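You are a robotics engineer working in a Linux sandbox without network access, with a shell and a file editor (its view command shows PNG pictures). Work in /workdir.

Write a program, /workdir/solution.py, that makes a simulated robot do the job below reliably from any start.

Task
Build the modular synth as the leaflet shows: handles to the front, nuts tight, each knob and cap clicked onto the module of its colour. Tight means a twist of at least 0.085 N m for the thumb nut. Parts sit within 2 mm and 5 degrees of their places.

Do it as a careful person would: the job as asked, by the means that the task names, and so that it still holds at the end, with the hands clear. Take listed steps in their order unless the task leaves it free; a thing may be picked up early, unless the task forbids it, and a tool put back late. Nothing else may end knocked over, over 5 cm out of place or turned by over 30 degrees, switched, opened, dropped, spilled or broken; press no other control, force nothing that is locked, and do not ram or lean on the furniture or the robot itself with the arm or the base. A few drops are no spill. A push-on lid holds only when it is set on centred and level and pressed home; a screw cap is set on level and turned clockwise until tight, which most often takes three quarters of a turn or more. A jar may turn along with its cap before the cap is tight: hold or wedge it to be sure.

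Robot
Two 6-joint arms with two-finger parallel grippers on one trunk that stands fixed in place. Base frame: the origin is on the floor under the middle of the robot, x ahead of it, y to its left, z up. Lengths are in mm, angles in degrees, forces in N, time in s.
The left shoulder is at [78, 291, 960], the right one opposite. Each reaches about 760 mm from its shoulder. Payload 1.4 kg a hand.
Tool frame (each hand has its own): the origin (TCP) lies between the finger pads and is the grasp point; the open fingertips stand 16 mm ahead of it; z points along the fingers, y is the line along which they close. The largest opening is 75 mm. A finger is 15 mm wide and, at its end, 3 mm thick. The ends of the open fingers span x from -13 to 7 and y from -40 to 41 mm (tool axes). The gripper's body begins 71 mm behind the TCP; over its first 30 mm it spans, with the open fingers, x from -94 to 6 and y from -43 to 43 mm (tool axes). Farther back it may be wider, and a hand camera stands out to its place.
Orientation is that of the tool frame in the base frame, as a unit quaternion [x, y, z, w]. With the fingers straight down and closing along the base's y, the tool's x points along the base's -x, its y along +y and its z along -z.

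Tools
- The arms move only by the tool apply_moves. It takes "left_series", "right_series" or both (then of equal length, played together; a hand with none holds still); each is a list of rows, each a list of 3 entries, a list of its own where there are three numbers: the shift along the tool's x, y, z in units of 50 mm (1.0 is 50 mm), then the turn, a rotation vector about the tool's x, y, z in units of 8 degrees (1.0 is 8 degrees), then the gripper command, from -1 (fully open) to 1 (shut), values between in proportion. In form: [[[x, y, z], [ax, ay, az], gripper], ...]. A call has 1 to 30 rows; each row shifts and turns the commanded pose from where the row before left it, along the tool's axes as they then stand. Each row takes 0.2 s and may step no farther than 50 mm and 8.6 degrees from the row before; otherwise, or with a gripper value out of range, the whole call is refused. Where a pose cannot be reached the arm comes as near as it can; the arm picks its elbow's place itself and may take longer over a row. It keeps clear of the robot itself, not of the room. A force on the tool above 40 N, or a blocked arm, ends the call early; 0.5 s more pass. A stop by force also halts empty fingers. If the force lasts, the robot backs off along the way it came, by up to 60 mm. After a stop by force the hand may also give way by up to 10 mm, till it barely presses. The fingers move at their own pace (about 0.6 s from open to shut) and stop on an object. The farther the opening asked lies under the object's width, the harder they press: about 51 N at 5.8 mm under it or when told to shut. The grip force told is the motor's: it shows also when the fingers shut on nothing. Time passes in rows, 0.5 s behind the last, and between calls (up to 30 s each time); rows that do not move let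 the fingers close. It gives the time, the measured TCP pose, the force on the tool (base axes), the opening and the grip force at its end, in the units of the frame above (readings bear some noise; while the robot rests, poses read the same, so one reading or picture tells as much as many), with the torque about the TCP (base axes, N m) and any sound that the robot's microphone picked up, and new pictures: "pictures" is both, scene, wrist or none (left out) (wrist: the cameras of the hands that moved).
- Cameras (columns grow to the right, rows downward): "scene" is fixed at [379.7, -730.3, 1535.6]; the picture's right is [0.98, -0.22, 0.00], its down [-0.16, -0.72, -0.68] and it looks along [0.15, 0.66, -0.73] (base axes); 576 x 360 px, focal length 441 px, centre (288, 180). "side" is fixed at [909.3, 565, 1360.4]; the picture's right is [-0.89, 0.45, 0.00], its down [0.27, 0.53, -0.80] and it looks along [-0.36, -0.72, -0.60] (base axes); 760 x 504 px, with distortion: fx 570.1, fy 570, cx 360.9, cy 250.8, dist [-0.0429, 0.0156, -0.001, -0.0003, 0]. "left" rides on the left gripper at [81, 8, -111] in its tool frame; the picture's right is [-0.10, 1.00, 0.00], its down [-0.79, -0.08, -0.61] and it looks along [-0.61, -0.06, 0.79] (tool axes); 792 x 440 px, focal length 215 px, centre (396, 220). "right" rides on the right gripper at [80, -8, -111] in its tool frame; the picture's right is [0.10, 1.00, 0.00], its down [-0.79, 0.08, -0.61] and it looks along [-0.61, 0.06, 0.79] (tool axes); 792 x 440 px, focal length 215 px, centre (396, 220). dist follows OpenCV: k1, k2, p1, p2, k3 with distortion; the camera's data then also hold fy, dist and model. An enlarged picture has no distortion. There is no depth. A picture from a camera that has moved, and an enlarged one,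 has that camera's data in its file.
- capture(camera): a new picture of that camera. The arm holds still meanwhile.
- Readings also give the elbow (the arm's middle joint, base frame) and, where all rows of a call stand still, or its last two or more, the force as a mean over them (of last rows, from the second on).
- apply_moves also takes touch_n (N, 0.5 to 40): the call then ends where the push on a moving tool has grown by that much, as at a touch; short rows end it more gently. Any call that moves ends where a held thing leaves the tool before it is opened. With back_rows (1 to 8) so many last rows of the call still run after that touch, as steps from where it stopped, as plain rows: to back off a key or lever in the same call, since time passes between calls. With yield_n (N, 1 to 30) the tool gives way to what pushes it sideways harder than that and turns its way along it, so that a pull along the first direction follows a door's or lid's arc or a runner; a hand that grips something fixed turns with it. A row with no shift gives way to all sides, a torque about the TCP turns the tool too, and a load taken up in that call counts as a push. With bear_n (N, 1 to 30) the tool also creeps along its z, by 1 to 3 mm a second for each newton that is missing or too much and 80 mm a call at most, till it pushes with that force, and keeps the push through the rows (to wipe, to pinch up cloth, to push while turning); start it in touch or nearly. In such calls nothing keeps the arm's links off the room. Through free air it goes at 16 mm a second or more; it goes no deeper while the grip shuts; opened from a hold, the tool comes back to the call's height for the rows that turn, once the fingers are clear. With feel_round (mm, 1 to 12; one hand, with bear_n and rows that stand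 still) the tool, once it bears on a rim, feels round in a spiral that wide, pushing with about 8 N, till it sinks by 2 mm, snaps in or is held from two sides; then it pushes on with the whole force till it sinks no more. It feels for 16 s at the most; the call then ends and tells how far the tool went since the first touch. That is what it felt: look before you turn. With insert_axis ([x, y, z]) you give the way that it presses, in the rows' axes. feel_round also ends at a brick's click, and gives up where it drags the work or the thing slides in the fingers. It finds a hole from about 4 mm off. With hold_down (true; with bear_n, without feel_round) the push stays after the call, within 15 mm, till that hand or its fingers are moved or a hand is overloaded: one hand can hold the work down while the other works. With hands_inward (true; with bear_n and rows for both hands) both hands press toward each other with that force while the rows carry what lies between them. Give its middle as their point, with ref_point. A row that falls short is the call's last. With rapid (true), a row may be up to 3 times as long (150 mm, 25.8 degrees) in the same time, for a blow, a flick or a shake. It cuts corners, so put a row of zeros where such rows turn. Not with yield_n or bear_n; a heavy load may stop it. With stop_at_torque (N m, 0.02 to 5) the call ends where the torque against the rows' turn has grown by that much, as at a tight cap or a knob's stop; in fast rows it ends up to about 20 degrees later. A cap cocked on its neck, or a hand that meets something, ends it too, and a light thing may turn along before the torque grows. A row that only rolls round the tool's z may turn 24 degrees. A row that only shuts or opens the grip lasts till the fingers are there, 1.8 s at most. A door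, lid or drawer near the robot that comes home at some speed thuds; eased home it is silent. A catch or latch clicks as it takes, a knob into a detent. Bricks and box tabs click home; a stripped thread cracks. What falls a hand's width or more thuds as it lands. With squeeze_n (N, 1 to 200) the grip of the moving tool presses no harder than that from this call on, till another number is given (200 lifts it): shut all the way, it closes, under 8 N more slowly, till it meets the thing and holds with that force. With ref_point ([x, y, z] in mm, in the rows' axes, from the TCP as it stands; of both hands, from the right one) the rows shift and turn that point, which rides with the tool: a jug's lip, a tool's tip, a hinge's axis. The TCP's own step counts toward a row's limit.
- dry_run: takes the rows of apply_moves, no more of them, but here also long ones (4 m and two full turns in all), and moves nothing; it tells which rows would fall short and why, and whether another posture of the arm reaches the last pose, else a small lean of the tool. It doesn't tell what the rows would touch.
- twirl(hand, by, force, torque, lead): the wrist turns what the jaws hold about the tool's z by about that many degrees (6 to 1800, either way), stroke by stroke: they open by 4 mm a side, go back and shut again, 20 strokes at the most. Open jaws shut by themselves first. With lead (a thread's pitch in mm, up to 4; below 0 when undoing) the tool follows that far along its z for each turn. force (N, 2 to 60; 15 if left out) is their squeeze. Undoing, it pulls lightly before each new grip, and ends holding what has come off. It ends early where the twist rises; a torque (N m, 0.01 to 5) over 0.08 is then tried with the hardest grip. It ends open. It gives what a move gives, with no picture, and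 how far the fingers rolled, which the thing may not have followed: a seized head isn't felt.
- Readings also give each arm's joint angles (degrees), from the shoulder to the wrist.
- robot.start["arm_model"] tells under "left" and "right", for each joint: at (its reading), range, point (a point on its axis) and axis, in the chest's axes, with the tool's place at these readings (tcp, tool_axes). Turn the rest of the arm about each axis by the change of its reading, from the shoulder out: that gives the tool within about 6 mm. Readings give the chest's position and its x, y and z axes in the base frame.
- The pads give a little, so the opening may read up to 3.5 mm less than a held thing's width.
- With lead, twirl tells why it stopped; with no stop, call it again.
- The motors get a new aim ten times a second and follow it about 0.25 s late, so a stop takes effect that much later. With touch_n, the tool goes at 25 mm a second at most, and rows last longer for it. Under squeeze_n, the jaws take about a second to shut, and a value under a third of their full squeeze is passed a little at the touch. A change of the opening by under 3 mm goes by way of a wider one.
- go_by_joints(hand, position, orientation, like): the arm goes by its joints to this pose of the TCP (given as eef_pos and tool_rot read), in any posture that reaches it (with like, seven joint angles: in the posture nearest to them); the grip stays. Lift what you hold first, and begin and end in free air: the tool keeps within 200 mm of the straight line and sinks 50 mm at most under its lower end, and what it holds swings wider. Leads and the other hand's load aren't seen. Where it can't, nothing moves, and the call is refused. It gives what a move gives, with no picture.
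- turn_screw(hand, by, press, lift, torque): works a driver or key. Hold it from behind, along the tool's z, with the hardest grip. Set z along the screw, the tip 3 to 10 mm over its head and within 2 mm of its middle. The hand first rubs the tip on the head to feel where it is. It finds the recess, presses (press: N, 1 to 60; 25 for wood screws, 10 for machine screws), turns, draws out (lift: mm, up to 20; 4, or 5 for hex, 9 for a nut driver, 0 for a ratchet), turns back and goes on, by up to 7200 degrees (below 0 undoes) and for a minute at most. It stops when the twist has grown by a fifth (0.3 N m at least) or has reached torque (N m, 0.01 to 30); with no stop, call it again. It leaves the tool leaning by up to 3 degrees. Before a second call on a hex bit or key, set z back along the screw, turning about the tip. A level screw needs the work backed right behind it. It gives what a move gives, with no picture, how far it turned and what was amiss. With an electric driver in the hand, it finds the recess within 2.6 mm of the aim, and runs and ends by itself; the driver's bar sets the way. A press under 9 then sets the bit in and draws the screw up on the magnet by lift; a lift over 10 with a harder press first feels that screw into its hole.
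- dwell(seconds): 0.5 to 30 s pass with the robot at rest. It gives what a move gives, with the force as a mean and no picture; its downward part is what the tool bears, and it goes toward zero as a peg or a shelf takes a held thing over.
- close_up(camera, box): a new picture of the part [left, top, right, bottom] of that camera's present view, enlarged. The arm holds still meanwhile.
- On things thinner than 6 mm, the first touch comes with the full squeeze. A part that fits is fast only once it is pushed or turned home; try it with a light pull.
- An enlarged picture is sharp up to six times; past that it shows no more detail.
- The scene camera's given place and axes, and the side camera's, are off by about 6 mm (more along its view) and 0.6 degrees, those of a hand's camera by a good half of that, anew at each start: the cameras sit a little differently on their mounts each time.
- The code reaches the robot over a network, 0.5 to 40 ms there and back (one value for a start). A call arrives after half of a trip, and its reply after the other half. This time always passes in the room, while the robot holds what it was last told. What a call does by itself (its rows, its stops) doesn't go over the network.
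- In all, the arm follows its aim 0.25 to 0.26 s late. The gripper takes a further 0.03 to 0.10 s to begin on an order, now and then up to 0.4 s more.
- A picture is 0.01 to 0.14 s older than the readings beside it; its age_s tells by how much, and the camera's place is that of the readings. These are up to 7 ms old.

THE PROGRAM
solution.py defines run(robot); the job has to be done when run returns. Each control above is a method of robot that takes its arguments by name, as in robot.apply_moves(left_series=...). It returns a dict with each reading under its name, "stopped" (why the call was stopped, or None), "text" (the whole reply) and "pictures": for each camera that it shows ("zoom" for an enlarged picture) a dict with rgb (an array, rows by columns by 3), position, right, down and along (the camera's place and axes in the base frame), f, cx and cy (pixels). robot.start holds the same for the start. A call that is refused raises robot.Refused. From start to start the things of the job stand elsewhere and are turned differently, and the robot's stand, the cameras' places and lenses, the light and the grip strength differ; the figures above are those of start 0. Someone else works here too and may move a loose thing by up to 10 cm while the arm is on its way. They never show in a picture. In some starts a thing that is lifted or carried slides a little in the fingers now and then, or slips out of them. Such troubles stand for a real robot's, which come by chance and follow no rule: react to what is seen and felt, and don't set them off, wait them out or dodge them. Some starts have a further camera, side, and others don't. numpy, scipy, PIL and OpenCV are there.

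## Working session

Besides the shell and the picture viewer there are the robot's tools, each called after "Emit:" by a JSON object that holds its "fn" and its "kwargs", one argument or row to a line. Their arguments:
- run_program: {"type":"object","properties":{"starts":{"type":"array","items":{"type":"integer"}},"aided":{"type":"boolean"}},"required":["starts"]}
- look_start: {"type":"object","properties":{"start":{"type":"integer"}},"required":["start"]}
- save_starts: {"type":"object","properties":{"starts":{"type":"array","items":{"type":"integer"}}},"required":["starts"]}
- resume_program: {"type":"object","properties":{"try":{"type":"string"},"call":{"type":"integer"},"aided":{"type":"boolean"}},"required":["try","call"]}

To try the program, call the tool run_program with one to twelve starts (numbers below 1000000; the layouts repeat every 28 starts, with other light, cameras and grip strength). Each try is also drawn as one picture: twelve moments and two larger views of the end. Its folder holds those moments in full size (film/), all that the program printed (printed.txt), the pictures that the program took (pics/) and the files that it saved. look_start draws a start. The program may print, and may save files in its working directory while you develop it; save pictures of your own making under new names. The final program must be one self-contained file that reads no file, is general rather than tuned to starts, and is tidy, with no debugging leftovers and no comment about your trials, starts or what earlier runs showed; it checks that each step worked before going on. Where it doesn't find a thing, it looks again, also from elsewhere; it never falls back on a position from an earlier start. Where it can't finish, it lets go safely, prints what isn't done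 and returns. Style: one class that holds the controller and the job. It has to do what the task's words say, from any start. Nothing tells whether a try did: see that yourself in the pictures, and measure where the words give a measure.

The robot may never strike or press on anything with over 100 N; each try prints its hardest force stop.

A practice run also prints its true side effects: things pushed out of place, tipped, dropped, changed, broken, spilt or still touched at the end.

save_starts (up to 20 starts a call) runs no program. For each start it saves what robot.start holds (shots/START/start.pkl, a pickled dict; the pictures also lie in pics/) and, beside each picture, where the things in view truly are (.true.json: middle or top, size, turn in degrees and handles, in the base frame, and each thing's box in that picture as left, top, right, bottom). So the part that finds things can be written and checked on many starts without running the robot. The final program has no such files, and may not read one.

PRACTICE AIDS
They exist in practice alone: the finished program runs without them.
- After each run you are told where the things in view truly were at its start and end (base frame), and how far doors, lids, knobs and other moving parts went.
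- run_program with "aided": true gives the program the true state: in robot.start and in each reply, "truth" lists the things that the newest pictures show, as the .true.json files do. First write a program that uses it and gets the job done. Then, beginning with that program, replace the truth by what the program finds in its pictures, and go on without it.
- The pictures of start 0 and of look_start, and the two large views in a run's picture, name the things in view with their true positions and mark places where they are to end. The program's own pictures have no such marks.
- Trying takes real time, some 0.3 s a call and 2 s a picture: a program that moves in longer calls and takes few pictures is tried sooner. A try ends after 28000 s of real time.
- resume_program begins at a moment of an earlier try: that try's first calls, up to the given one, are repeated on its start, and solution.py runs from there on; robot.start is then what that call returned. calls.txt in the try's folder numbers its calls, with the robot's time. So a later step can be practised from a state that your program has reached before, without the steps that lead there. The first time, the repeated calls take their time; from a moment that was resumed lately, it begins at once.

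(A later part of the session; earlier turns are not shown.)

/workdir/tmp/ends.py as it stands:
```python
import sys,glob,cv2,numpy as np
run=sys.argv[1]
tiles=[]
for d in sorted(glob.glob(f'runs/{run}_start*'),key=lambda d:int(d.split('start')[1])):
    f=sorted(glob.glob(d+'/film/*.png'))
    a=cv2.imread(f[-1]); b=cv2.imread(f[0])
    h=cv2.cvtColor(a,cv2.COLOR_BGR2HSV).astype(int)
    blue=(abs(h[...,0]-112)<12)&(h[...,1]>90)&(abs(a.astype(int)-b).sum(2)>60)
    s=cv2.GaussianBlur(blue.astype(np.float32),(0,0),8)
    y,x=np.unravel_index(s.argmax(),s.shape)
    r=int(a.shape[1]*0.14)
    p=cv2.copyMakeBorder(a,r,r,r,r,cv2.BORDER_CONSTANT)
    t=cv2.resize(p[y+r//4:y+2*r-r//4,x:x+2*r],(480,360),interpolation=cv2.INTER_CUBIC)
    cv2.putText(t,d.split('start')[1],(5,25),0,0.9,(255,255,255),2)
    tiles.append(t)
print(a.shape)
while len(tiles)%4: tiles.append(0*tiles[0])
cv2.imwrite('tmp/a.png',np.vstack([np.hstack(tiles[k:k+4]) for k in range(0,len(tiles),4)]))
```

Emit:
{"fn": "run_program", "kwargs": {
  "starts": [112,113,114,115,116,118,119,120,121,123,124,47]
}}

```text
start 112: the program ran to its end; ended at 1584 s after 1576 calls; force stops 0; side effects: none; picture: runs/038_start112/film.png
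truly, at the start (base frame, mm): synth case middle [627.0, -70.0, 770.0], turned -96.0 degrees; power board middle [467.0, -39.0, 747.0], turned 113.0 degrees; oscillator module middle [572.0, 205.0, 763.0], turned -90.0 degrees; filter module middle [642.0, -333.0, 763.0], turned -86.0 degrees; envelope module middle [633.0, 130.0, 763.0], turned -85.0 degrees; mixer module middle [653.0, -254.0, 763.0], turned -94.0 degrees; thumb nut middle [535.0, -284.0, 747.0], turned -139.0 degrees; thumb nut middle [505.0, 266.0, 747.0], turned -160.0 degrees; thumb nut middle [414.0, 101.0, 747.0], turned -101.0 degrees; thumb nut middle [485.0, 151.0, 747.0], turned 93.0 degrees; knob middle [417.0, -201.0, 748.0], turned -65.0 degrees; knob middle [608.0, -402.0, 748.0], turned -103.0 degrees; knob middle [460.0, -306.0, 748.0], turned -117.0 degrees; knob middle [434.0, 179.0, 748.0], turned -80.0 degrees; knob middle [491.0, 110.0, 748.0], turned -62.0 degrees; knob middle [499.0, -284.0, 748.0], turned -94.0 degrees
truly, at the end (base frame, mm): synth case middle [443.0, -59.0, 770.0], turned -100.0 degrees; power board middle [443.0, -60.0, 758.0], turned 80.0 degrees; oscillator module middle [456.0, 15.0, 790.0], turned -100.0 degrees; filter module middle [447.0, -35.0, 790.0], turned -100.0 degrees; envelope module middle [439.0, -84.0, 790.0], turned -100.0 degrees; mixer module middle [430.0, -134.0, 790.0], turned -100.0 degrees; thumb nut middle [490.0, -145.0, 801.0], turned -148.0 degrees; thumb nut middle [499.0, -95.0, 801.0], turned 131.0 degrees; thumb nut middle [517.0, 5.0, 801.0], turned -140.0 degrees; thumb nut middle [508.0, -45.0, 801.0], turned 36.0 degrees; knob middle [482.0, 10.0, 804.0], turned -106.0 degrees; knob middle [444.0, 17.0,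 804.0], turned -24.0 degrees; knob middle [472.0, -40.0, 804.0], turned -83.0 degrees; knob middle [435.0, -33.0, 804.0], turned -105.0 degrees; knob middle [427.0, -82.0, 804.0], turned -74.0 degrees; knob middle [465.0, -89.0, 804.0], turned -59.0 degrees
The synth is built.

start 113: the program ran to its end; ended at 1696 s after 1510 calls; force stops 0; side effects: none; picture: runs/038_start113/film.png
truly, at the start (base frame, mm): synth case middle [662.0, 105.0, 770.0], turned -83.0 degrees; power board middle [515.0, 68.0, 747.0], turned -95.0 degrees; oscillator module middle [670.0, 381.0, 763.0], turned -117.0 degrees; filter module middle [674.0, -194.0, 763.0], turned -76.0 degrees; envelope module middle [697.0, 281.0, 763.0], turned -88.0 degrees; mixer module middle [674.0, -87.0, 763.0], turned -92.0 degrees; thumb nut middle [426.0, -16.0, 747.0], turned 89.0 degrees; thumb nut middle [589.0, 301.0, 747.0], turned 80.0 degrees; thumb nut middle [490.0, 205.0, 747.0], turned 59.0 degrees; thumb nut middle [467.0, 244.0, 747.0], turned -158.0 degrees; knob middle [493.0, -79.0, 748.0], turned -94.0 degrees; knob middle [456.0, -82.0, 748.0], turned -70.0 degrees; knob middle [559.0, -185.0, 748.0], turned -73.0 degrees; knob middle [543.0, 373.0, 748.0], turned -72.0 degrees; knob middle [571.0, 261.0, 748.0], turned -83.0 degrees; knob middle [533.0, -100.0, 748.0], turned -67.0 degrees
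truly, at the end (base frame, mm): synth case middle [497.0, 99.0, 770.0], turned -76.0 degrees; power board middle [497.0, 98.0, 758.0], turned 104.0 degrees; oscillator module middle [479.0, 172.0, 790.0], turned -76.0 degrees; filter module middle [490.0, 123.0, 790.0], turned -76.0 degrees; envelope module middle [504.0, 74.0, 790.0], turned -76.0 degrees; mixer module middle [515.0, 25.0, 790.0], turned -77.0 degrees; thumb nut middle [575.0, 40.0, 801.0], turned 40.0 degrees; thumb nut middle [562.0, 89.0, 801.0], turned 40.0 degrees; thumb nut middle [538.0, 187.0, 801.0], turned 26.0 degrees; thumb nut middle [550.0, 138.0, 801.0], turned 177.0 degrees; knob middle [467.0, 169.0, 804.0], turned -81.0 degrees; knob middle [504.0, 179.0, 804.0], turned -41.0 degrees; knob middle [479.0, 120.0, 804.0], turned -45.0 degrees; knob middle [516.0, 129.0, 804.0], turned -104.0 degrees; knob middle [529.0, 80.0, 804.0], turned -115.0 degrees; knob middle [492.0, 71.0, 804.0], turned -39.0 degrees
The synth is built.

start 114: the program ran to its end; ended at 515 s after 425 calls; force stops 0; side effects: none; picture: runs/038_start114/film.png
truly, at the start (base frame, mm): synth case middle [475.0, 42.0, 770.0], turned -97.0 degrees; power board middle [326.0, 52.0, 747.0], turned -106.0 degrees; oscillator module middle [535.0, 327.0, 763.0], turned -89.0 degrees; filter module middle [510.0, -260.0, 763.0], turned -86.0 degrees; envelope module middle [501.0, 237.0, 763.0], turned 85.0 degrees; mixer module middle [537.0, -162.0, 763.0], turned -66.0 degrees; thumb nut middle [336.0, -140.0, 747.0], turned 125.0 degrees; thumb nut middle [339.0, 339.0, 747.0], turned 122.0 degrees; thumb nut middle [334.0, 178.0, 747.0], turned 95.0 degrees; thumb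 nut middle [280.0, 204.0, 747.0], turned 122.0 degrees; knob middle [382.0, -177.0, 748.0], turned -108.0 degrees; knob middle [433.0, -161.0, 748.0], turned -62.0 degrees; knob middle [334.0, -90.0, 748.0], turned -74.0 degrees; knob middle [340.0, 216.0, 748.0], turned 128.0 degrees; knob middle [403.0, 214.0, 748.0], turned -110.0 degrees; knob middle [406.0, -119.0, 748.0], turned -69.0 degrees
truly, at the end (base frame, mm): synth case middle [475.0, 42.0, 770.0], turned -97.0 degrees; power board middle [474.0, 42.0, 758.0], turned -97.0 degrees; oscillator module middle [485.0, 118.0, 790.0], turned -97.0 degrees; filter module middle [478.0, 67.0, 790.0], turned -97.0 degrees; envelope module middle [548.0, 174.0, 760.0], turned -97.0 degrees; mixer module middle [537.0, -162.0, 763.0], turned -66.0 degrees; thumb nut middle [336.0, -140.0, 747.0], turned 125.0 degrees; thumb nut middle [339.0, 339.0, 747.0], turned 122.0 degrees; thumb nut middle [334.0, 178.0, 747.0], turned 95.0 degrees; thumb nut middle [280.0, 204.0, 747.0], turned 122.0 degrees; knob middle [382.0, -177.0, 748.0], turned -108.0 degrees; knob middle [433.0, -161.0, 748.0], turned -62.0 degrees; knob middle [334.0, -90.0, 748.0], turned -74.0 degrees; knob middle [340.0, 216.0, 748.0], turned 128.0 degrees; knob middle [403.0, 214.0, 748.0], turned -110.0 degrees; knob middle [406.0, -119.0, 748.0], turned -69.0 degrees
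Setback: the left arm was stopped: stopped in row 8 (left hand): the held thing left the tool; the commanded pose is now the measured one.
Setback: there is no room for the yellow module.
Setback: there is no room for the yellow module.
Setback: there is no room for the yellow module.
Setback: there is no room for the yellow module.
Setback: there is no room for the yellow module.
Setback: there is no room for the yellow module.
Not done: yellow module, white module, nut, nut, nut, nut, red knob, red knob, blue knob, blue knob, yellow knob, yellow knob, cap, cap

start 115: the program ran to its end; ended at 1511 s after 1431 calls; force stops 0; side effects: none; picture: runs/038_start115/film.png
truly, at the start (base frame, mm): synth case middle [571.0, 35.0, 770.0], turned -103.0 degrees; power board middle [431.0, 9.0, 747.0], turned -85.0 degrees; oscillator module middle [544.0, 304.0, 763.0], turned -89.0 degrees; filter module middle [585.0, -243.0, 763.0], turned -74.0 degrees; envelope module middle [592.0, 222.0, 763.0], turned -87.0 degrees; mixer module middle [614.0, -152.0, 763.0], turned -87.0 degrees; thumb nut middle [377.0, -30.0, 747.0], turned 80.0 degrees; thumb nut middle [357.0, 286.0, 747.0], turned -55.0 degrees; thumb nut middle [491.0, 240.0, 747.0], turned -104.0 degrees; thumb nut middle [363.0, 136.0, 747.0], turned 107.0 degrees; knob middle [459.0, -180.0, 748.0], turned -99.0 degrees; knob middle [448.0, -275.0, 748.0], turned 156.0 degrees; knob middle [329.0, -199.0, 748.0], turned -96.0 degrees; knob middle [335.0, 203.0, 748.0], turned -106.0 degrees; knob middle [475.0, 203.0, 748.0], turned -103.0 degrees; knob middle [474.0, -128.0, 748.0], turned -69.0 degrees
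truly, at the end (base frame, mm): synth case middle [413.0, 34.0, 770.0], turned -106.0 degrees; power board middle [413.0, 35.0, 758.0], turned -106.0 degrees; oscillator module middle [434.0, 108.0, 790.0], turned -106.0 degrees; filter module middle [420.0, 58.0, 790.0], turned -106.0 degrees; envelope module middle [405.0, 10.0, 790.0], turned -106.0 degrees; mixer module middle [392.0, -38.0, 790.0], turned -106.0 degrees; thumb nut middle [450.0, -56.0, 801.0], turned 42.0 degrees; thumb nut middle [493.0, 90.0, 801.0], turned -117.0 degrees; thumb nut middle [464.0, -7.0, 801.0], turned -150.0 degrees; thumb nut middle [479.0, 42.0, 801.0], turned 83.0 degrees; knob middle [459.0, 100.0, 804.0], turned -70.0 degrees; knob middle [423.0, 111.0, 804.0], turned -56.0 degrees; knob middle [409.0, 61.0, 804.0], turned -67.0 degrees; knob middle [445.0, 51.0, 804.0], turned -122.0 degrees; knob middle [430.0, 3.0, 804.0], turned -119.0 degrees; knob middle [394.0, 13.0, 804.0], turned -70.0 degrees
The synth is built.

start 116: the program ran to its end; ended at 1540 s after 1362 calls; force stops 0; side effects: none; picture: runs/038_start116/film.png
truly, at the start (base frame, mm): synth case middle [607.0, -88.0, 770.0], turned -92.0 degrees; power board middle [412.0, -42.0, 747.0], turned 125.0 degrees; oscillator module middle [612.0, 190.0, 763.0], turned -86.0 degrees; filter module middle [541.0, -357.0, 763.0], turned -98.0 degrees; envelope module middle [587.0, 104.0, 763.0], turned -86.0 degrees; mixer module middle [536.0, -247.0, 763.0], turned -89.0 degrees; thumb nut middle [359.0, -205.0, 747.0], turned 114.0 degrees; thumb nut middle [400.0, 239.0, 747.0], turned 56.0 degrees; thumb nut middle [422.0, 194.0, 747.0], turned 95.0 degrees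; thumb nut middle [415.0, 122.0, 747.0], turned 89.0 degrees; knob middle [498.0, -177.0, 748.0], turned -120.0 degrees; knob middle [331.0, -278.0, 748.0], turned -95.0 degrees; knob middle [421.0, -172.0, 748.0], turned -84.0 degrees; knob middle [455.0, 240.0, 748.0], turned -114.0 degrees; knob middle [451.0, 124.0, 748.0], turned -129.0 degrees; knob middle [433.0, -269.0, 748.0], turned -78.0 degrees
truly, at the end (base frame, mm): synth case middle [405.0, -38.0, 770.0], turned -97.0 degrees; power board middle [406.0, -38.0, 758.0], turned 83.0 degrees; oscillator module middle [415.0, 38.0, 790.0], turned -97.0 degrees; filter module middle [409.0, -13.0, 790.0], turned -97.0 degrees; envelope module middle [402.0, -63.0, 790.0], turned -97.0 degrees; mixer module middle [396.0, -114.0, 790.0], turned -97.0 degrees; thumb nut middle [456.0, -121.0, 801.0], turned 45.0 degrees; thumb nut middle [463.0, -71.0, 801.0], turned 7.0 degrees; thumb nut middle [475.0, 30.0, 801.0], turned 40.0 degrees; thumb nut middle [469.0, -20.0, 801.0], turned 53.0 degrees; knob middle [403.0, 40.0, 804.0], turned -83.0 degrees; knob middle [441.0, 35.0, 804.0], turned -57.0 degrees; knob middle [434.0, -16.0, 804.0], turned -61.0 degrees; knob middle [397.0, -12.0, 804.0], turned -136.0 degrees; knob middle [390.0, -62.0, 804.0], turned -151.0 degrees; knob middle [428.0, -66.0, 804.0], turned -55.0 degrees
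Setback: the yellow module is not seen where it was expected.
The synth is built.

start 118: the program ran to its end; ended at 1544 s after 1410 calls; force stops 0; side effects: none; picture: runs/038_start118/film.png
truly, at the start (base frame, mm): synth case middle [639.0, 48.0, 770.0], turned -97.0 degrees; power board middle [447.0, 12.0, 747.0], turned -128.0 degrees; oscillator module middle [719.0, 318.0, 763.0], turned -60.0 degrees; filter module middle [615.0, -243.0, 763.0], turned -80.0 degrees; envelope module middle [604.0, 219.0, 763.0], turned -89.0 degrees; mixer module middle [602.0, -156.0, 763.0], turned -92.0 degrees; thumb nut middle [407.0, -117.0, 747.0], turned 102.0 degrees; thumb nut middle [416.0, 340.0, 747.0], turned -89.0 degrees; thumb nut middle [455.0, 189.0, 747.0], turned 128.0 degrees; thumb nut middle [544.0, 304.0, 747.0], turned 122.0 degrees; knob middle [481.0, -178.0, 748.0], turned -65.0 degrees; knob middle [484.0, -266.0, 748.0], turned -74.0 degrees; knob middle [415.0, -190.0, 748.0], turned -65.0 degrees; knob middle [399.0, 230.0, 748.0], turned -123.0 degrees; knob middle [494.0, 152.0, 748.0], turned -58.0 degrees; knob middle [476.0, -125.0, 748.0], turned 104.0 degrees
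truly, at the end (base frame, mm): synth case middle [453.0, 49.0, 770.0], turned -91.0 degrees; power board middle [453.0, 49.0, 758.0], turned 89.0 degrees; oscillator module middle [456.0, 125.0, 790.0], turned -91.0 degrees; filter module middle [454.0, 75.0, 790.0], turned -91.0 degrees; envelope module middle [452.0, 23.0, 790.0], turned -91.0 degrees; mixer module middle [452.0, -27.0, 790.0], turned -91.0 degrees; thumb nut middle [513.0, -28.0, 801.0], turned 74.0 degrees; thumb nut middle [515.0, 73.0, 801.0], turned -151.0 degrees; thumb nut middle [514.0, 22.0, 801.0], turned 160.0 degrees; thumb nut middle [516.0, 124.0, 801.0], turned 79.0 degrees; knob middle [482.0, 125.0, 804.0], turned -37.0 degrees; knob middle [444.0, 125.0, 804.0], turned -30.0 degrees; knob middle [442.0, 75.0, 804.0], turned -37.0 degrees; knob middle [480.0, 74.0, 804.0], turned -139.0 degrees; knob middle [478.0, 22.0, 804.0], turned -74.0 degrees; knob middle [440.0, 23.0, 804.0], turned 118.0 degrees
The synth is built.

start 119: the program ran to its end; ended at 1529 s after 1520 calls; force stops 0; side effects: none; picture: runs/038_start119/film.png
truly, at the start (base frame, mm): synth case middle [522.0, 103.0, 770.0], turned -97.0 degrees; power board middle [318.0, 82.0, 747.0], turned -110.0 degrees; oscillator module middle [575.0, 377.0, 763.0], turned -128.0 degrees; filter module middle [498.0, -181.0, 763.0], turned -85.0 degrees; envelope module middle [520.0, 265.0, 763.0], turned -90.0 degrees; mixer module middle [553.0, -75.0, 763.0], turned -84.0 degrees; thumb nut middle [448.0, -51.0, 747.0], turned 91.0 degrees; thumb nut middle [411.0, 413.0, 747.0], turned -170.0 degrees; thumb nut middle [312.0, 222.0, 747.0], turned 117.0 degrees; thumb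 nut middle [415.0, 300.0, 747.0], turned 64.0 degrees; knob middle [342.0, -76.0, 748.0], turned -83.0 degrees; knob middle [329.0, -171.0, 748.0], turned 92.0 degrees; knob middle [439.0, -96.0, 748.0], turned -62.0 degrees; knob middle [321.0, 273.0, 748.0], turned -56.0 degrees; knob middle [371.0, 279.0, 748.0], turned -83.0 degrees; knob middle [385.0, -94.0, 748.0], turned -85.0 degrees
truly, at the end (base frame, mm): synth case middle [399.0, 65.0, 770.0], turned -90.0 degrees; power board middle [399.0, 65.0, 758.0], turned -90.0 degrees; oscillator module middle [399.0, 142.0, 790.0], turned -90.0 degrees; filter module middle [398.0, 90.0, 790.0], turned -90.0 degrees; envelope module middle [399.0, 40.0, 790.0], turned -90.0 degrees; mixer module middle [399.0, -11.0, 790.0], turned -89.0 degrees; thumb nut middle [461.0, -10.0, 801.0], turned 56.0 degrees; thumb nut middle [460.0, 40.0, 801.0], turned 116.0 degrees; thumb nut middle [460.0, 91.0, 801.0], turned 74.0 degrees; thumb nut middle [460.0, 142.0, 801.0], turned 18.0 degrees; knob middle [425.0, 143.0, 804.0], turned -53.0 degrees; knob middle [387.0, 142.0, 804.0], turned 122.0 degrees; knob middle [386.0, 90.0, 804.0], turned -47.0 degrees; knob middle [424.0, 91.0, 804.0], turned -85.0 degrees; knob middle [425.0, 41.0, 804.0], turned -114.0 degrees; knob middle [387.0, 40.0, 804.0], turned -70.0 degrees
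Setback: something is in the way to the case.
The synth is built.

start 120: the program ran to its end; ended at 1814 s after 1697 calls; force stops 0; side effects: none; picture: runs/038_start120/film.png
truly, at the start (base frame, mm): synth case middle [588.0, -126.0, 770.0], turned -87.0 degrees; power board middle [408.0, -144.0, 747.0], turned -59.0 degrees; oscillator module middle [596.0, 189.0, 763.0], turned -107.0 degrees; filter module middle [694.0, -381.0, 763.0], turned -73.0 degrees; envelope module middle [573.0, 87.0, 763.0], turned -80.0 degrees; mixer module middle [585.0, -293.0, 763.0], turned -88.0 degrees; thumb nut middle [382.0, -259.0, 747.0], turned 96.0 degrees; thumb nut middle [399.0, 168.0, 747.0], turned -137.0 degrees; thumb nut middle [373.0, 49.0, 747.0], turned 69.0 degrees; thumb nut middle [493.0, 156.0, 747.0], turned -137.0 degrees; knob middle [528.0, -367.0, 748.0], turned -121.0 degrees; knob middle [524.0, -419.0, 748.0], turned -77.0 degrees; knob middle [348.0, -307.0, 748.0], turned -160.0 degrees; knob middle [403.0, -25.0, 748.0], turned -121.0 degrees; knob middle [454.0, -1.0, 748.0], turned -165.0 degrees; knob middle [422.0, -319.0, 748.0], turned -104.0 degrees
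truly, at the end (base frame, mm): synth case middle [443.0, -25.0, 770.0], turned -101.0 degrees; power board middle [444.0, -25.0, 758.0], turned 79.0 degrees; oscillator module middle [457.0, 49.0, 790.0], turned -100.0 degrees; filter module middle [448.0, 0.0, 790.0], turned -101.0 degrees; envelope module middle [439.0, -50.0, 790.0], turned -101.0 degrees; mixer module middle [430.0, -100.0, 790.0], turned -101.0 degrees; thumb nut middle [489.0, -112.0, 801.0], turned 86.0 degrees; thumb nut middle [499.0, -62.0, 801.0], turned 171.0 degrees; thumb nut middle [518.0, 38.0, 801.0], turned 21.0 degrees; thumb nut middle [508.0, -12.0, 801.0], turned 150.0 degrees; knob middle [446.0, 52.0, 804.0], turned -72.0 degrees; knob middle [483.0, 45.0, 804.0], turned -28.0 degrees; knob middle [436.0, 2.0, 804.0], turned 144.0 degrees; knob middle [473.0, -5.0, 804.0], turned -118.0 degrees; knob middle [427.0, -48.0, 804.0], turned -146.0 degrees; knob middle [465.0, -55.0, 804.0], turned -85.0 degrees
Setback: the nut is not seen where it was expected.
Setback: the right arm was stopped: stopped in row 8 (right hand): the held thing left the tool; the commanded pose is now the measured one.
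Setback: the nut is not down.
The synth is built.

start 121: the program ran to its end; ended at 1692 s after 1491 calls; force stops 0; side effects: none; picture: runs/038_start121/film.png
truly, at the start (base frame, mm): synth case middle [618.0, -2.0, 770.0], turned -82.0 degrees; power board middle [428.0, 22.0, 747.0], turned -94.0 degrees; oscillator module middle [597.0, 262.0, 763.0], turned -69.0 degrees; filter module middle [682.0, -283.0, 763.0], turned -104.0 degrees; envelope module middle [620.0, 165.0, 763.0], turned -90.0 degrees; mixer module middle [635.0, -192.0, 763.0], turned -82.0 degrees; thumb nut middle [436.0, -167.0, 747.0], turned 135.0 degrees; thumb nut middle [468.0, 287.0, 747.0], turned 91.0 degrees; thumb nut middle [379.0, 142.0, 747.0], turned 87.0 degrees; thumb nut middle [495.0, 182.0, 747.0], turned 99.0 degrees; knob middle [398.0, -184.0, 748.0], turned 174.0 degrees; knob middle [496.0, -227.0, 748.0], turned -89.0 degrees; knob middle [493.0, -280.0, 748.0], turned -120.0 degrees; knob middle [407.0, 204.0, 748.0], turned -81.0 degrees; knob middle [498.0, 54.0, 748.0], turned -106.0 degrees; knob middle [537.0, -169.0, 748.0], turned -63.0 degrees
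truly, at the end (base frame, mm): synth case middle [457.0, 2.0, 770.0], turned -76.0 degrees; power board middle [457.0, 1.0, 758.0], turned -76.0 degrees; oscillator module middle [439.0, 75.0, 790.0], turned -76.0 degrees; filter module middle [451.0, 27.0, 790.0], turned -76.0 degrees; envelope module middle [464.0, -23.0, 790.0], turned -76.0 degrees; mixer module middle [475.0, -73.0, 790.0], turned -76.0 degrees; thumb nut middle [535.0, -57.0, 801.0], turned 124.0 degrees; thumb nut middle [510.0, 41.0, 801.0], turned -15.0 degrees; thumb nut middle [522.0, -8.0, 801.0], turned 57.0 degrees; thumb nut middle [497.0, 91.0, 801.0], turned 54.0 degrees; knob middle [464.0, 82.0, 804.0], turned -156.0 degrees; knob middle [427.0, 72.0, 804.0], turned -59.0 degrees; knob middle [439.0, 24.0, 804.0], turned -76.0 degrees; knob middle [476.0, 33.0, 804.0], turned -96.0 degrees; knob middle [452.0, -26.0, 804.0], turned -136.0 degrees; knob middle [489.0, -17.0, 804.0], turned -48.0 degrees
Setback: something is in the way to the case.
The synth is built.

start 123: the program ran to its end; ended at 1521 s after 1474 calls; force stops 0; side effects: none; picture: runs/038_start123/film.png
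truly, at the start (base frame, mm): synth case middle [486.0, 12.0, 770.0], turned 173.0 degrees; power board middle [318.0, 28.0, 747.0], turned -88.0 degrees; oscillator module middle [576.0, 341.0, 763.0], turned -97.0 degrees; filter module middle [541.0, -243.0, 763.0], turned -104.0 degrees; envelope module middle [622.0, 228.0, 763.0], turned -72.0 degrees; mixer module middle [484.0, -126.0, 763.0], turned -85.0 degrees; thumb nut middle [425.0, -235.0, 747.0], turned 170.0 degrees; thumb nut middle [428.0, 171.0, 747.0], turned 148.0 degrees; thumb nut middle [298.0, 188.0, 747.0], turned 73.0 degrees; thumb nut middle [505.0, 187.0, 747.0], turned 122.0 degrees; knob middle [332.0, -108.0, 748.0], turned -43.0 degrees; knob middle [381.0, -219.0, 748.0], turned -95.0 degrees; knob middle [341.0, -166.0, 748.0], turned -60.0 degrees; knob middle [355.0, 260.0, 748.0], turned -69.0 degrees; knob middle [447.0, 258.0, 748.0], turned -91.0 degrees; knob middle [388.0, -149.0, 748.0], turned -71.0 degrees
truly, at the end (base frame, mm): synth case middle [426.0, 33.0, 770.0], turned 176.0 degrees; power board middle [425.0, 32.0, 758.0], turned -4.0 degrees; oscillator module middle [501.0, 27.0, 790.0], turned 175.0 degrees; filter module middle [451.0, 31.0, 790.0], turned 176.0 degrees; envelope module middle [400.0, 34.0, 790.0], turned 176.0 degrees; mixer module middle [350.0, 39.0, 790.0], turned 176.0 degrees; thumb nut middle [497.0, -34.0, 801.0], turned 163.0 degrees; thumb nut middle [446.0, -30.0, 801.0], turned 84.0 degrees; thumb nut middle [396.0, -26.0, 801.0], turned 66.0 degrees; thumb nut middle [345.0, -22.0, 801.0], turned 60.0 degrees; knob middle [499.0, 2.0, 804.0], turned -17.0 degrees; knob middle [502.0, 39.0, 804.0], turned -68.0 degrees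; knob middle [449.0, 5.0, 804.0], turned -48.0 degrees; knob middle [452.0, 43.0, 804.0], turned -88.0 degrees; knob middle [398.0, 8.0, 804.0], turned -125.0 degrees; knob middle [401.0, 46.0, 804.0], turned -59.0 degrees
The synth is built.

start 124: the program ran to its end; ended at 1531 s after 1430 calls; force stops 0; side effects: none; picture: runs/038_start124/film.png
truly, at the start (base frame, mm): synth case middle [583.0, -125.0, 770.0], turned -87.0 degrees; power board middle [420.0, -76.0, 747.0], turned 89.0 degrees; oscillator module middle [618.0, 191.0, 763.0], turned -113.0 degrees; filter module middle [608.0, -396.0, 763.0], turned -88.0 degrees; envelope module middle [618.0, 64.0, 763.0], turned -117.0 degrees; mixer module middle [592.0, -323.0, 763.0], turned -92.0 degrees; thumb nut middle [479.0, -192.0, 747.0], turned 72.0 degrees; thumb nut middle [394.0, 59.0, 747.0], turned 73.0 degrees; thumb nut middle [520.0, 103.0, 747.0], turned 80.0 degrees; thumb nut middle [508.0, 33.0, 747.0], turned 100.0 degrees; knob middle [478.0, -319.0, 748.0], turned -91.0 degrees; knob middle [450.0, -414.0, 748.0], turned -120.0 degrees; knob middle [482.0, -369.0, 748.0], turned -85.0 degrees; knob middle [476.0, 169.0, 748.0], turned -60.0 degrees; knob middle [473.0, 43.0, 748.0], turned 14.0 degrees; knob middle [434.0, -276.0, 748.0], turned -101.0 degrees
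truly, at the end (base frame, mm): synth case middle [453.0, -87.0, 770.0], turned -92.0 degrees; power board middle [453.0, -87.0, 758.0], turned 88.0 degrees; oscillator module middle [456.0, -12.0, 790.0], turned -92.0 degrees; filter module middle [453.0, -62.0, 790.0], turned -92.0 degrees; envelope module middle [453.0, -112.0, 790.0], turned -92.0 degrees; mixer module middle [451.0, -163.0, 790.0], turned -92.0 degrees; thumb nut middle [517.0, -13.0, 801.0], turned 91.0 degrees; thumb nut middle [512.0, -165.0, 801.0], turned -151.0 degrees; thumb nut middle [514.0, -114.0, 801.0], turned 61.0 degrees; thumb nut middle [515.0, -64.0, 801.0], turned 50.0 degrees; knob middle [482.0, -13.0, 804.0], turned -49.0 degrees; knob middle [444.0, -11.0, 804.0], turned -137.0 degrees; knob middle [479.0, -63.0, 804.0], turned -42.0 degrees; knob middle [441.0, -62.0, 804.0], turned -92.0 degrees; knob middle [441.0, -112.0, 804.0], turned 13.0 degrees; knob middle [479.0, -113.0, 804.0], turned -73.0 degrees
Setback: the yellow module is not seen where it was expected.
The synth is built.

start 47: the program ran to its end; ended at 1602 s after 1570 calls; force stops 0; side effects: none; picture: runs/038_start47/film.png
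truly, at the start (base frame, mm): synth case middle [530.0, 48.0, 770.0], turned -89.0 degrees; power board middle [336.0, -10.0, 747.0], turned -139.0 degrees; oscillator module middle [645.0, 311.0, 763.0], turned -86.0 degrees; filter module middle [538.0, -219.0, 763.0], turned -87.0 degrees; envelope module middle [539.0, 226.0, 763.0], turned -82.0 degrees; mixer module middle [533.0, -132.0, 763.0], turned 74.0 degrees; thumb nut middle [340.0, -139.0, 747.0], turned -9.0 degrees; thumb nut middle [288.0, 330.0, 747.0], turned 124.0 degrees; thumb nut middle [314.0, 200.0, 747.0], turned 84.0 degrees; thumb nut middle [296.0, 121.0, 747.0], turned 83.0 degrees; knob middle [378.0, -160.0, 748.0], turned -122.0 degrees; knob middle [386.0, -205.0, 748.0], turned -71.0 degrees; knob middle [306.0, -165.0, 748.0], turned -99.0 degrees; knob middle [434.0, 256.0, 748.0], turned 63.0 degrees; knob middle [367.0, 179.0, 748.0], turned -109.0 degrees; knob middle [415.0, -118.0, 748.0], turned -106.0 degrees
truly, at the end (base frame, mm): synth case middle [428.0, 29.0, 770.0], turned -82.0 degrees; power board middle [428.0, 28.0, 758.0], turned 98.0 degrees; oscillator module middle [418.0, 104.0, 790.0], turned -82.0 degrees; filter module middle [424.0, 53.0, 790.0], turned -82.0 degrees; envelope module middle [431.0, 3.0, 790.0], turned -82.0 degrees; mixer module middle [437.0, -47.0, 790.0], turned -82.0 degrees; thumb nut middle [499.0, -38.0, 801.0], turned -49.0 degrees; thumb nut middle [492.0, 12.0, 801.0], turned 9.0 degrees; thumb nut middle [485.0, 62.0, 801.0], turned 80.0 degrees; thumb nut middle [478.0, 113.0, 801.0], turned 91.0 degrees; knob middle [444.0, 107.0, 804.0], turned -85.0 degrees; knob middle [406.0, 102.0, 804.0], turned -33.0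 degrees; knob middle [412.0, 52.0, 804.0], turned -107.0 degrees; knob middle [450.0, 57.0, 804.0], turned 25.0 degrees; knob middle [457.0, 6.0, 804.0], turned -133.0 degrees; knob middle [419.0, 1.0, 804.0], turned -158.0 degrees
Setback: the yellow module is not seen where it was expected.
The synth is built.
```

```bash
cd /workdir; ls runs/038_start114/pics | grep -v "zoom\|json" | tr '\n' ' '; grep capture runs/038_start114/calls.txt | tr '\n' ';'
```

```text
000_left.png 000_right.png 000_scene.png 000_side.png 021_right.png 069_right.png 109_left.png 129_left.png 332_left.png 336_left.png 339_left.png 348_left.png 359_left.png 369_left.png 378_left.png 387_right.png 405_right.png 417_right.png 429_right.png 441_right.png 453_right.png 18 23.6 s capture;62 43.6 s capture;99 62.0 s capture;117 69.6 s capture;303 219.7 s capture;307 225.2 s capture;309 230.6 s capture;318 238.2 s capture;328 245.0 s capture;338 252.1 s capture;346 259.2 s capture;355 272.6 s capture;371 314.6 s capture;382 353.4 s capture;393 392.6 s capture;404 431.9 s capture;415 471.4 s capture;
```

View /workdir/runs/038_start114/film.png

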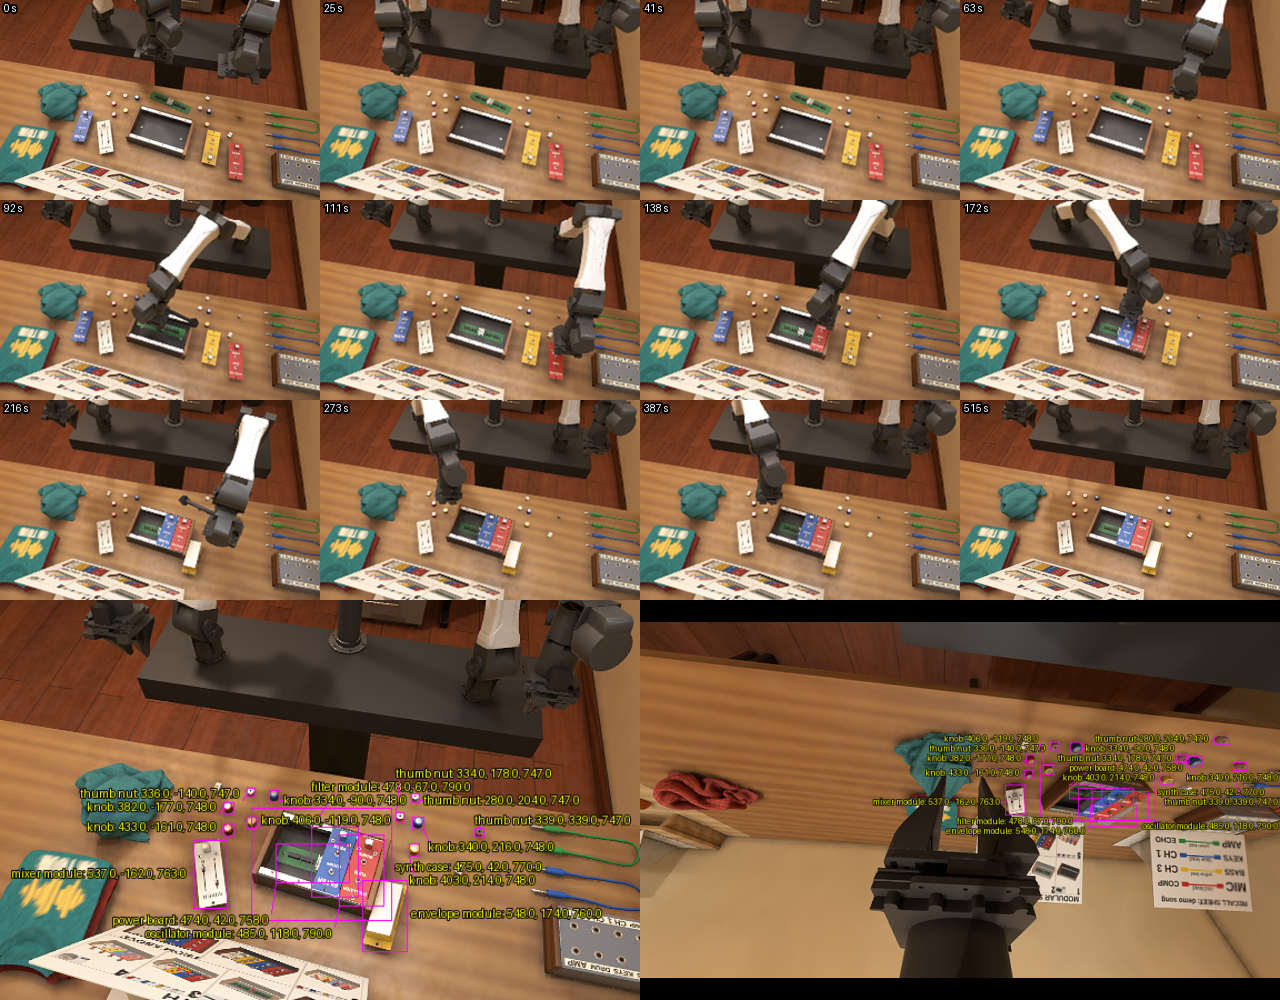

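```bash
cd /workdir && sed -n '/^def locate(/,$p' src/d_vision.py; cat tmp/y5.py | cut -c1-260
```

```text
def locate(views, shape, guess, trust, reach, yaws, blockers):
    """The best fit of a shape within reach mm of a guess; the first view is the widest."""
    starts = [start for yaw in yaws
              for start in likely_shifts(views[0], shape, guess @ level(yaw=yaw), reach, blockers)]
    starts = sorted(starts, key=lambda start: -start[0])[:3 + len(yaws) // 8]
    fits = [refine(views[:1], shape, pose, guess, trust, blockers, (3 * size + 2, 1.5 * size + 1, 2, 1.3))
            for score, pose, size in starts if score > 0.7 * starts[0][0]]
    fits = [refine(views, shape, best_fit(fits).pose, guess, trust, blockers, (3, 1.5, 1))] if fits else []
    if not fits or fits[0].share < 0.88:
        fits.append(refine(views, shape, guess, guess, trust, blockers, (8, 5, 3, 1.5, 1)))
    return best_fit(fits)


def locate_askew(view, shape, guess, trust, hand, blockers):
    """The likeliest pose of a plate-like shape near a guess, at any tilt and either way round."""
    plate, fits = shape_of(shape.solids[:1], 2), []
    middle = frame(plate.corners.mean(0))
    for tilt in product((0, -30, 30), (0, -22, 22), (0,)):
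        start = guess @ middle @ frame(axes=rot(tilt)) @ inv(middle)
        rough = refine([view], plate, start, start, trust, hand, (24, 16, 10, 6, 3)).pose
        fits += [refine([view], shape, pose, pose, trust, blockers, (5, 2, 1))
                 for pose in (rough, rough @ level(yaw=180))]
    return best_fit(fits).pose


def best_fit(fits):
    return max(fits, key=lambda fit: fit.share * np.sqrt(fit.seen))



MAX_SETBACKS=22;MAX_REAL=3000
_F=[None]
_move0=SynthBuilder.move;_insert0=SynthBuilder.insert
def _move1(s,arm,route,pace,*a,**k):
    if pace==38 and arm.held and isinstance(_F[0],tuple):
        frac=_F[0][0];_F[0]=None
        n=max(1,round(frac*len(route)));_move0(s,arm,route[:n],pace,rest=0)
        say('NOTE drop',arm.held.name,frac,p6(inv(s.where(s.case))@s.where(arm.held)));place=s.where(arm.held)[:3,3]
        s.jaws(arm,s.width(arm)+6);s.jaws(arm,0);pic(s,arm,[place-40*UP],'dropped',45+arm.held.shape.size);say('NOTE',f'#{_N[0]-1}')
        raise RuntimeError('INJECTED drop')
    return _move0(s,arm,route,pace,*a,**k)
def _insert1(s,arm,step):
    f=_F[0]
    if isinstance(f,str):
        _F[0]=None;place=s.where(arm.held)[:3,3]
        T=up(s.where(arm.tool),20);R=frame(axes=rot((42,0,0) if f=='A' else (-50,0,0)))
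        s.move(arm,[T,T@R],pace=10);s.jaws(arm,s.width(arm)+5);s.move(arm,[up(T,30)],pace=10);s.jaws(arm,0)
        pic(s,arm,[place],'tipped',55);say('NOTE',f'#{_N[0]-1}')
        raise RuntimeError('INJECTED tip')
    if isinstance(f,float): _F[0]=(f,)
    return _insert0(s,arm,step)
SynthBuilder.move=_move1;SynthBuilder.insert=_insert1
def _attempt(self, action, *arguments):
    for count in range(4):
        try:
            if count: self.recover()
            action(*arguments)
            return True
        except Exception as trouble:
            print(f"Setback: {trouble}.")
    return False
SynthBuilder.attempt=_attempt
def experiment(b):
    y=b.reading['left_eef_pos'][1]
    plans=[[(0,1.0),(1,.5),(2,1.0),(3,.8),(4,.65),'lose',(5,None)],
           [(0,None),(1,None),(4,None),(9,'A'),(15,'A'),(5,'A'),(10,'B'),(16,'B'),(6,'B')],
           [(0,None),(1,None),(4,None),(9,1.0),(15,1.0),(5,1.0),(10,.5),(16,.5),(6,.5)]]
    b.attempt(b.get_ready);b.attempt(b.place_case)
    for item in plans[0 if y>400 else 1 if y<220 else 2]:
        if item=='lose':
            b.case.local=level(40,-30,0)@b.case.local@level(yaw=10);continue
        _F[0]=item[1]
        if not b.attempt(b.mount,b.steps[item[0]]): b.attempt(b.empty_hands)
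        if time.time()-_T0>MAX_REAL: break
    b.attempt(b.withdraw)
```

```bash
cd /workdir && python tmp/ends.py 038 && python -c "
import cv2;a=cv2.imread('/workdir/tmp/a.png');cv2.imwrite('/workdir/tmp/b.png',cv2.resize(a,None,fx=.8,fy=.8,interpolation=cv2.INTER_AREA))"
```

```text
(400, 640, 3)
```

View /workdir/tmp/b.png

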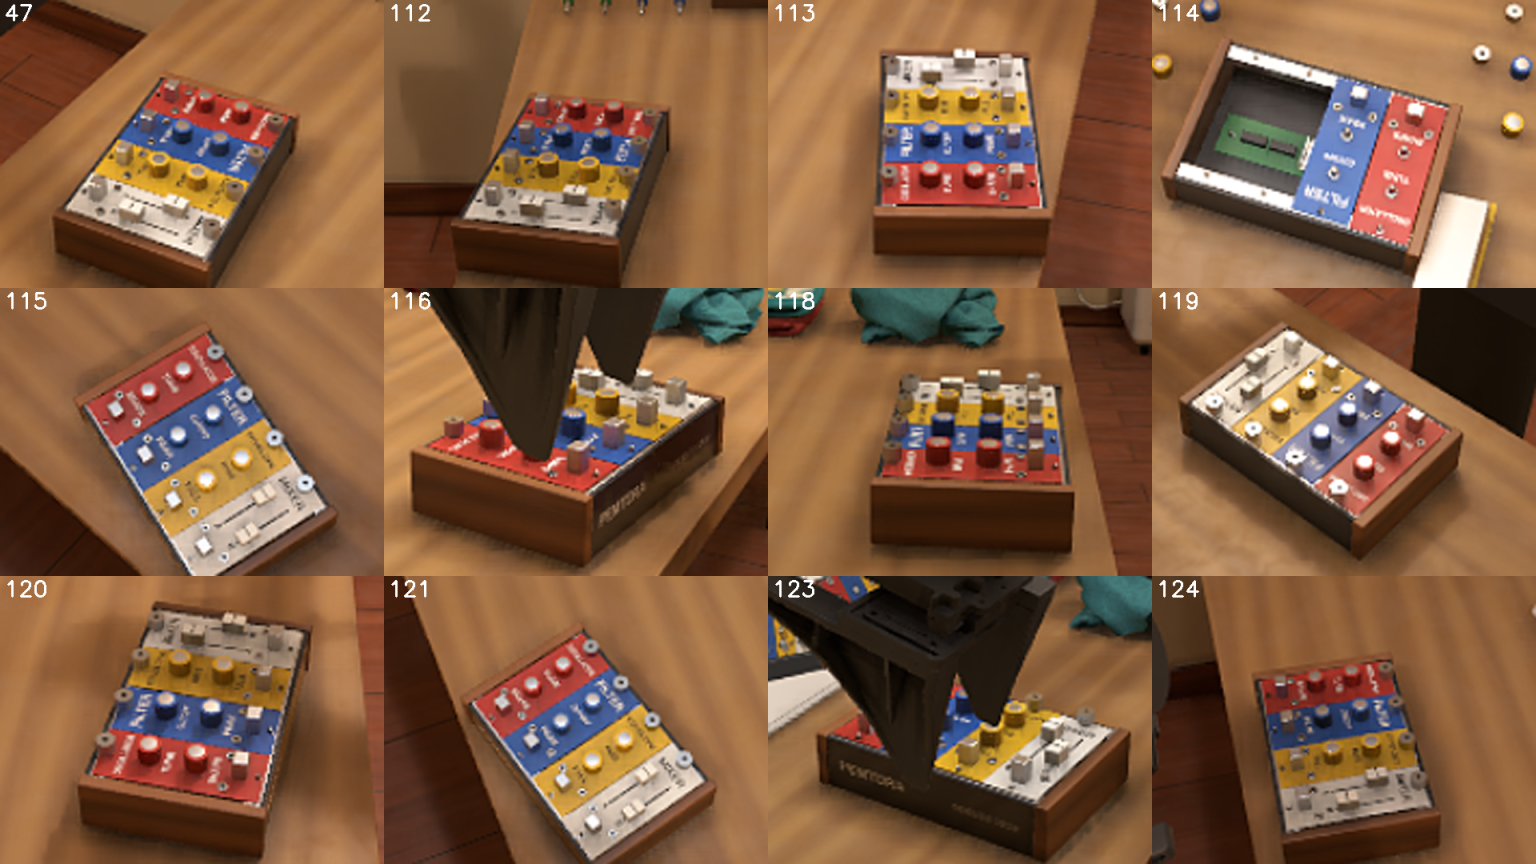

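```bash
cd /workdir; python - <<'E'
import cv2,numpy as np,glob,os
d='/workdir/runs/038_start114/pics/'
fs=[glob.glob(d+f'{n}_*.png')[0] for n in (332,339,348,378,385,386)]
t=[]
for f in fs:
    a=cv2.resize(cv2.imread(f),None,fx=.66,fy=.66,interpolation=cv2.INTER_AREA);cv2.putText(a,os.path.basename(f),(5,20),0,.6,(255,255,255),2);t.append(a)
cv2.imwrite('/workdir/tmp/a.png',np.vstack([np.hstack(t[:3]),np.hstack(t[3:])]))
E
```

```text
Traceback (most recent call last):
  File "<stdin>", line 3, in <module>
IndexError: list index out of range
```

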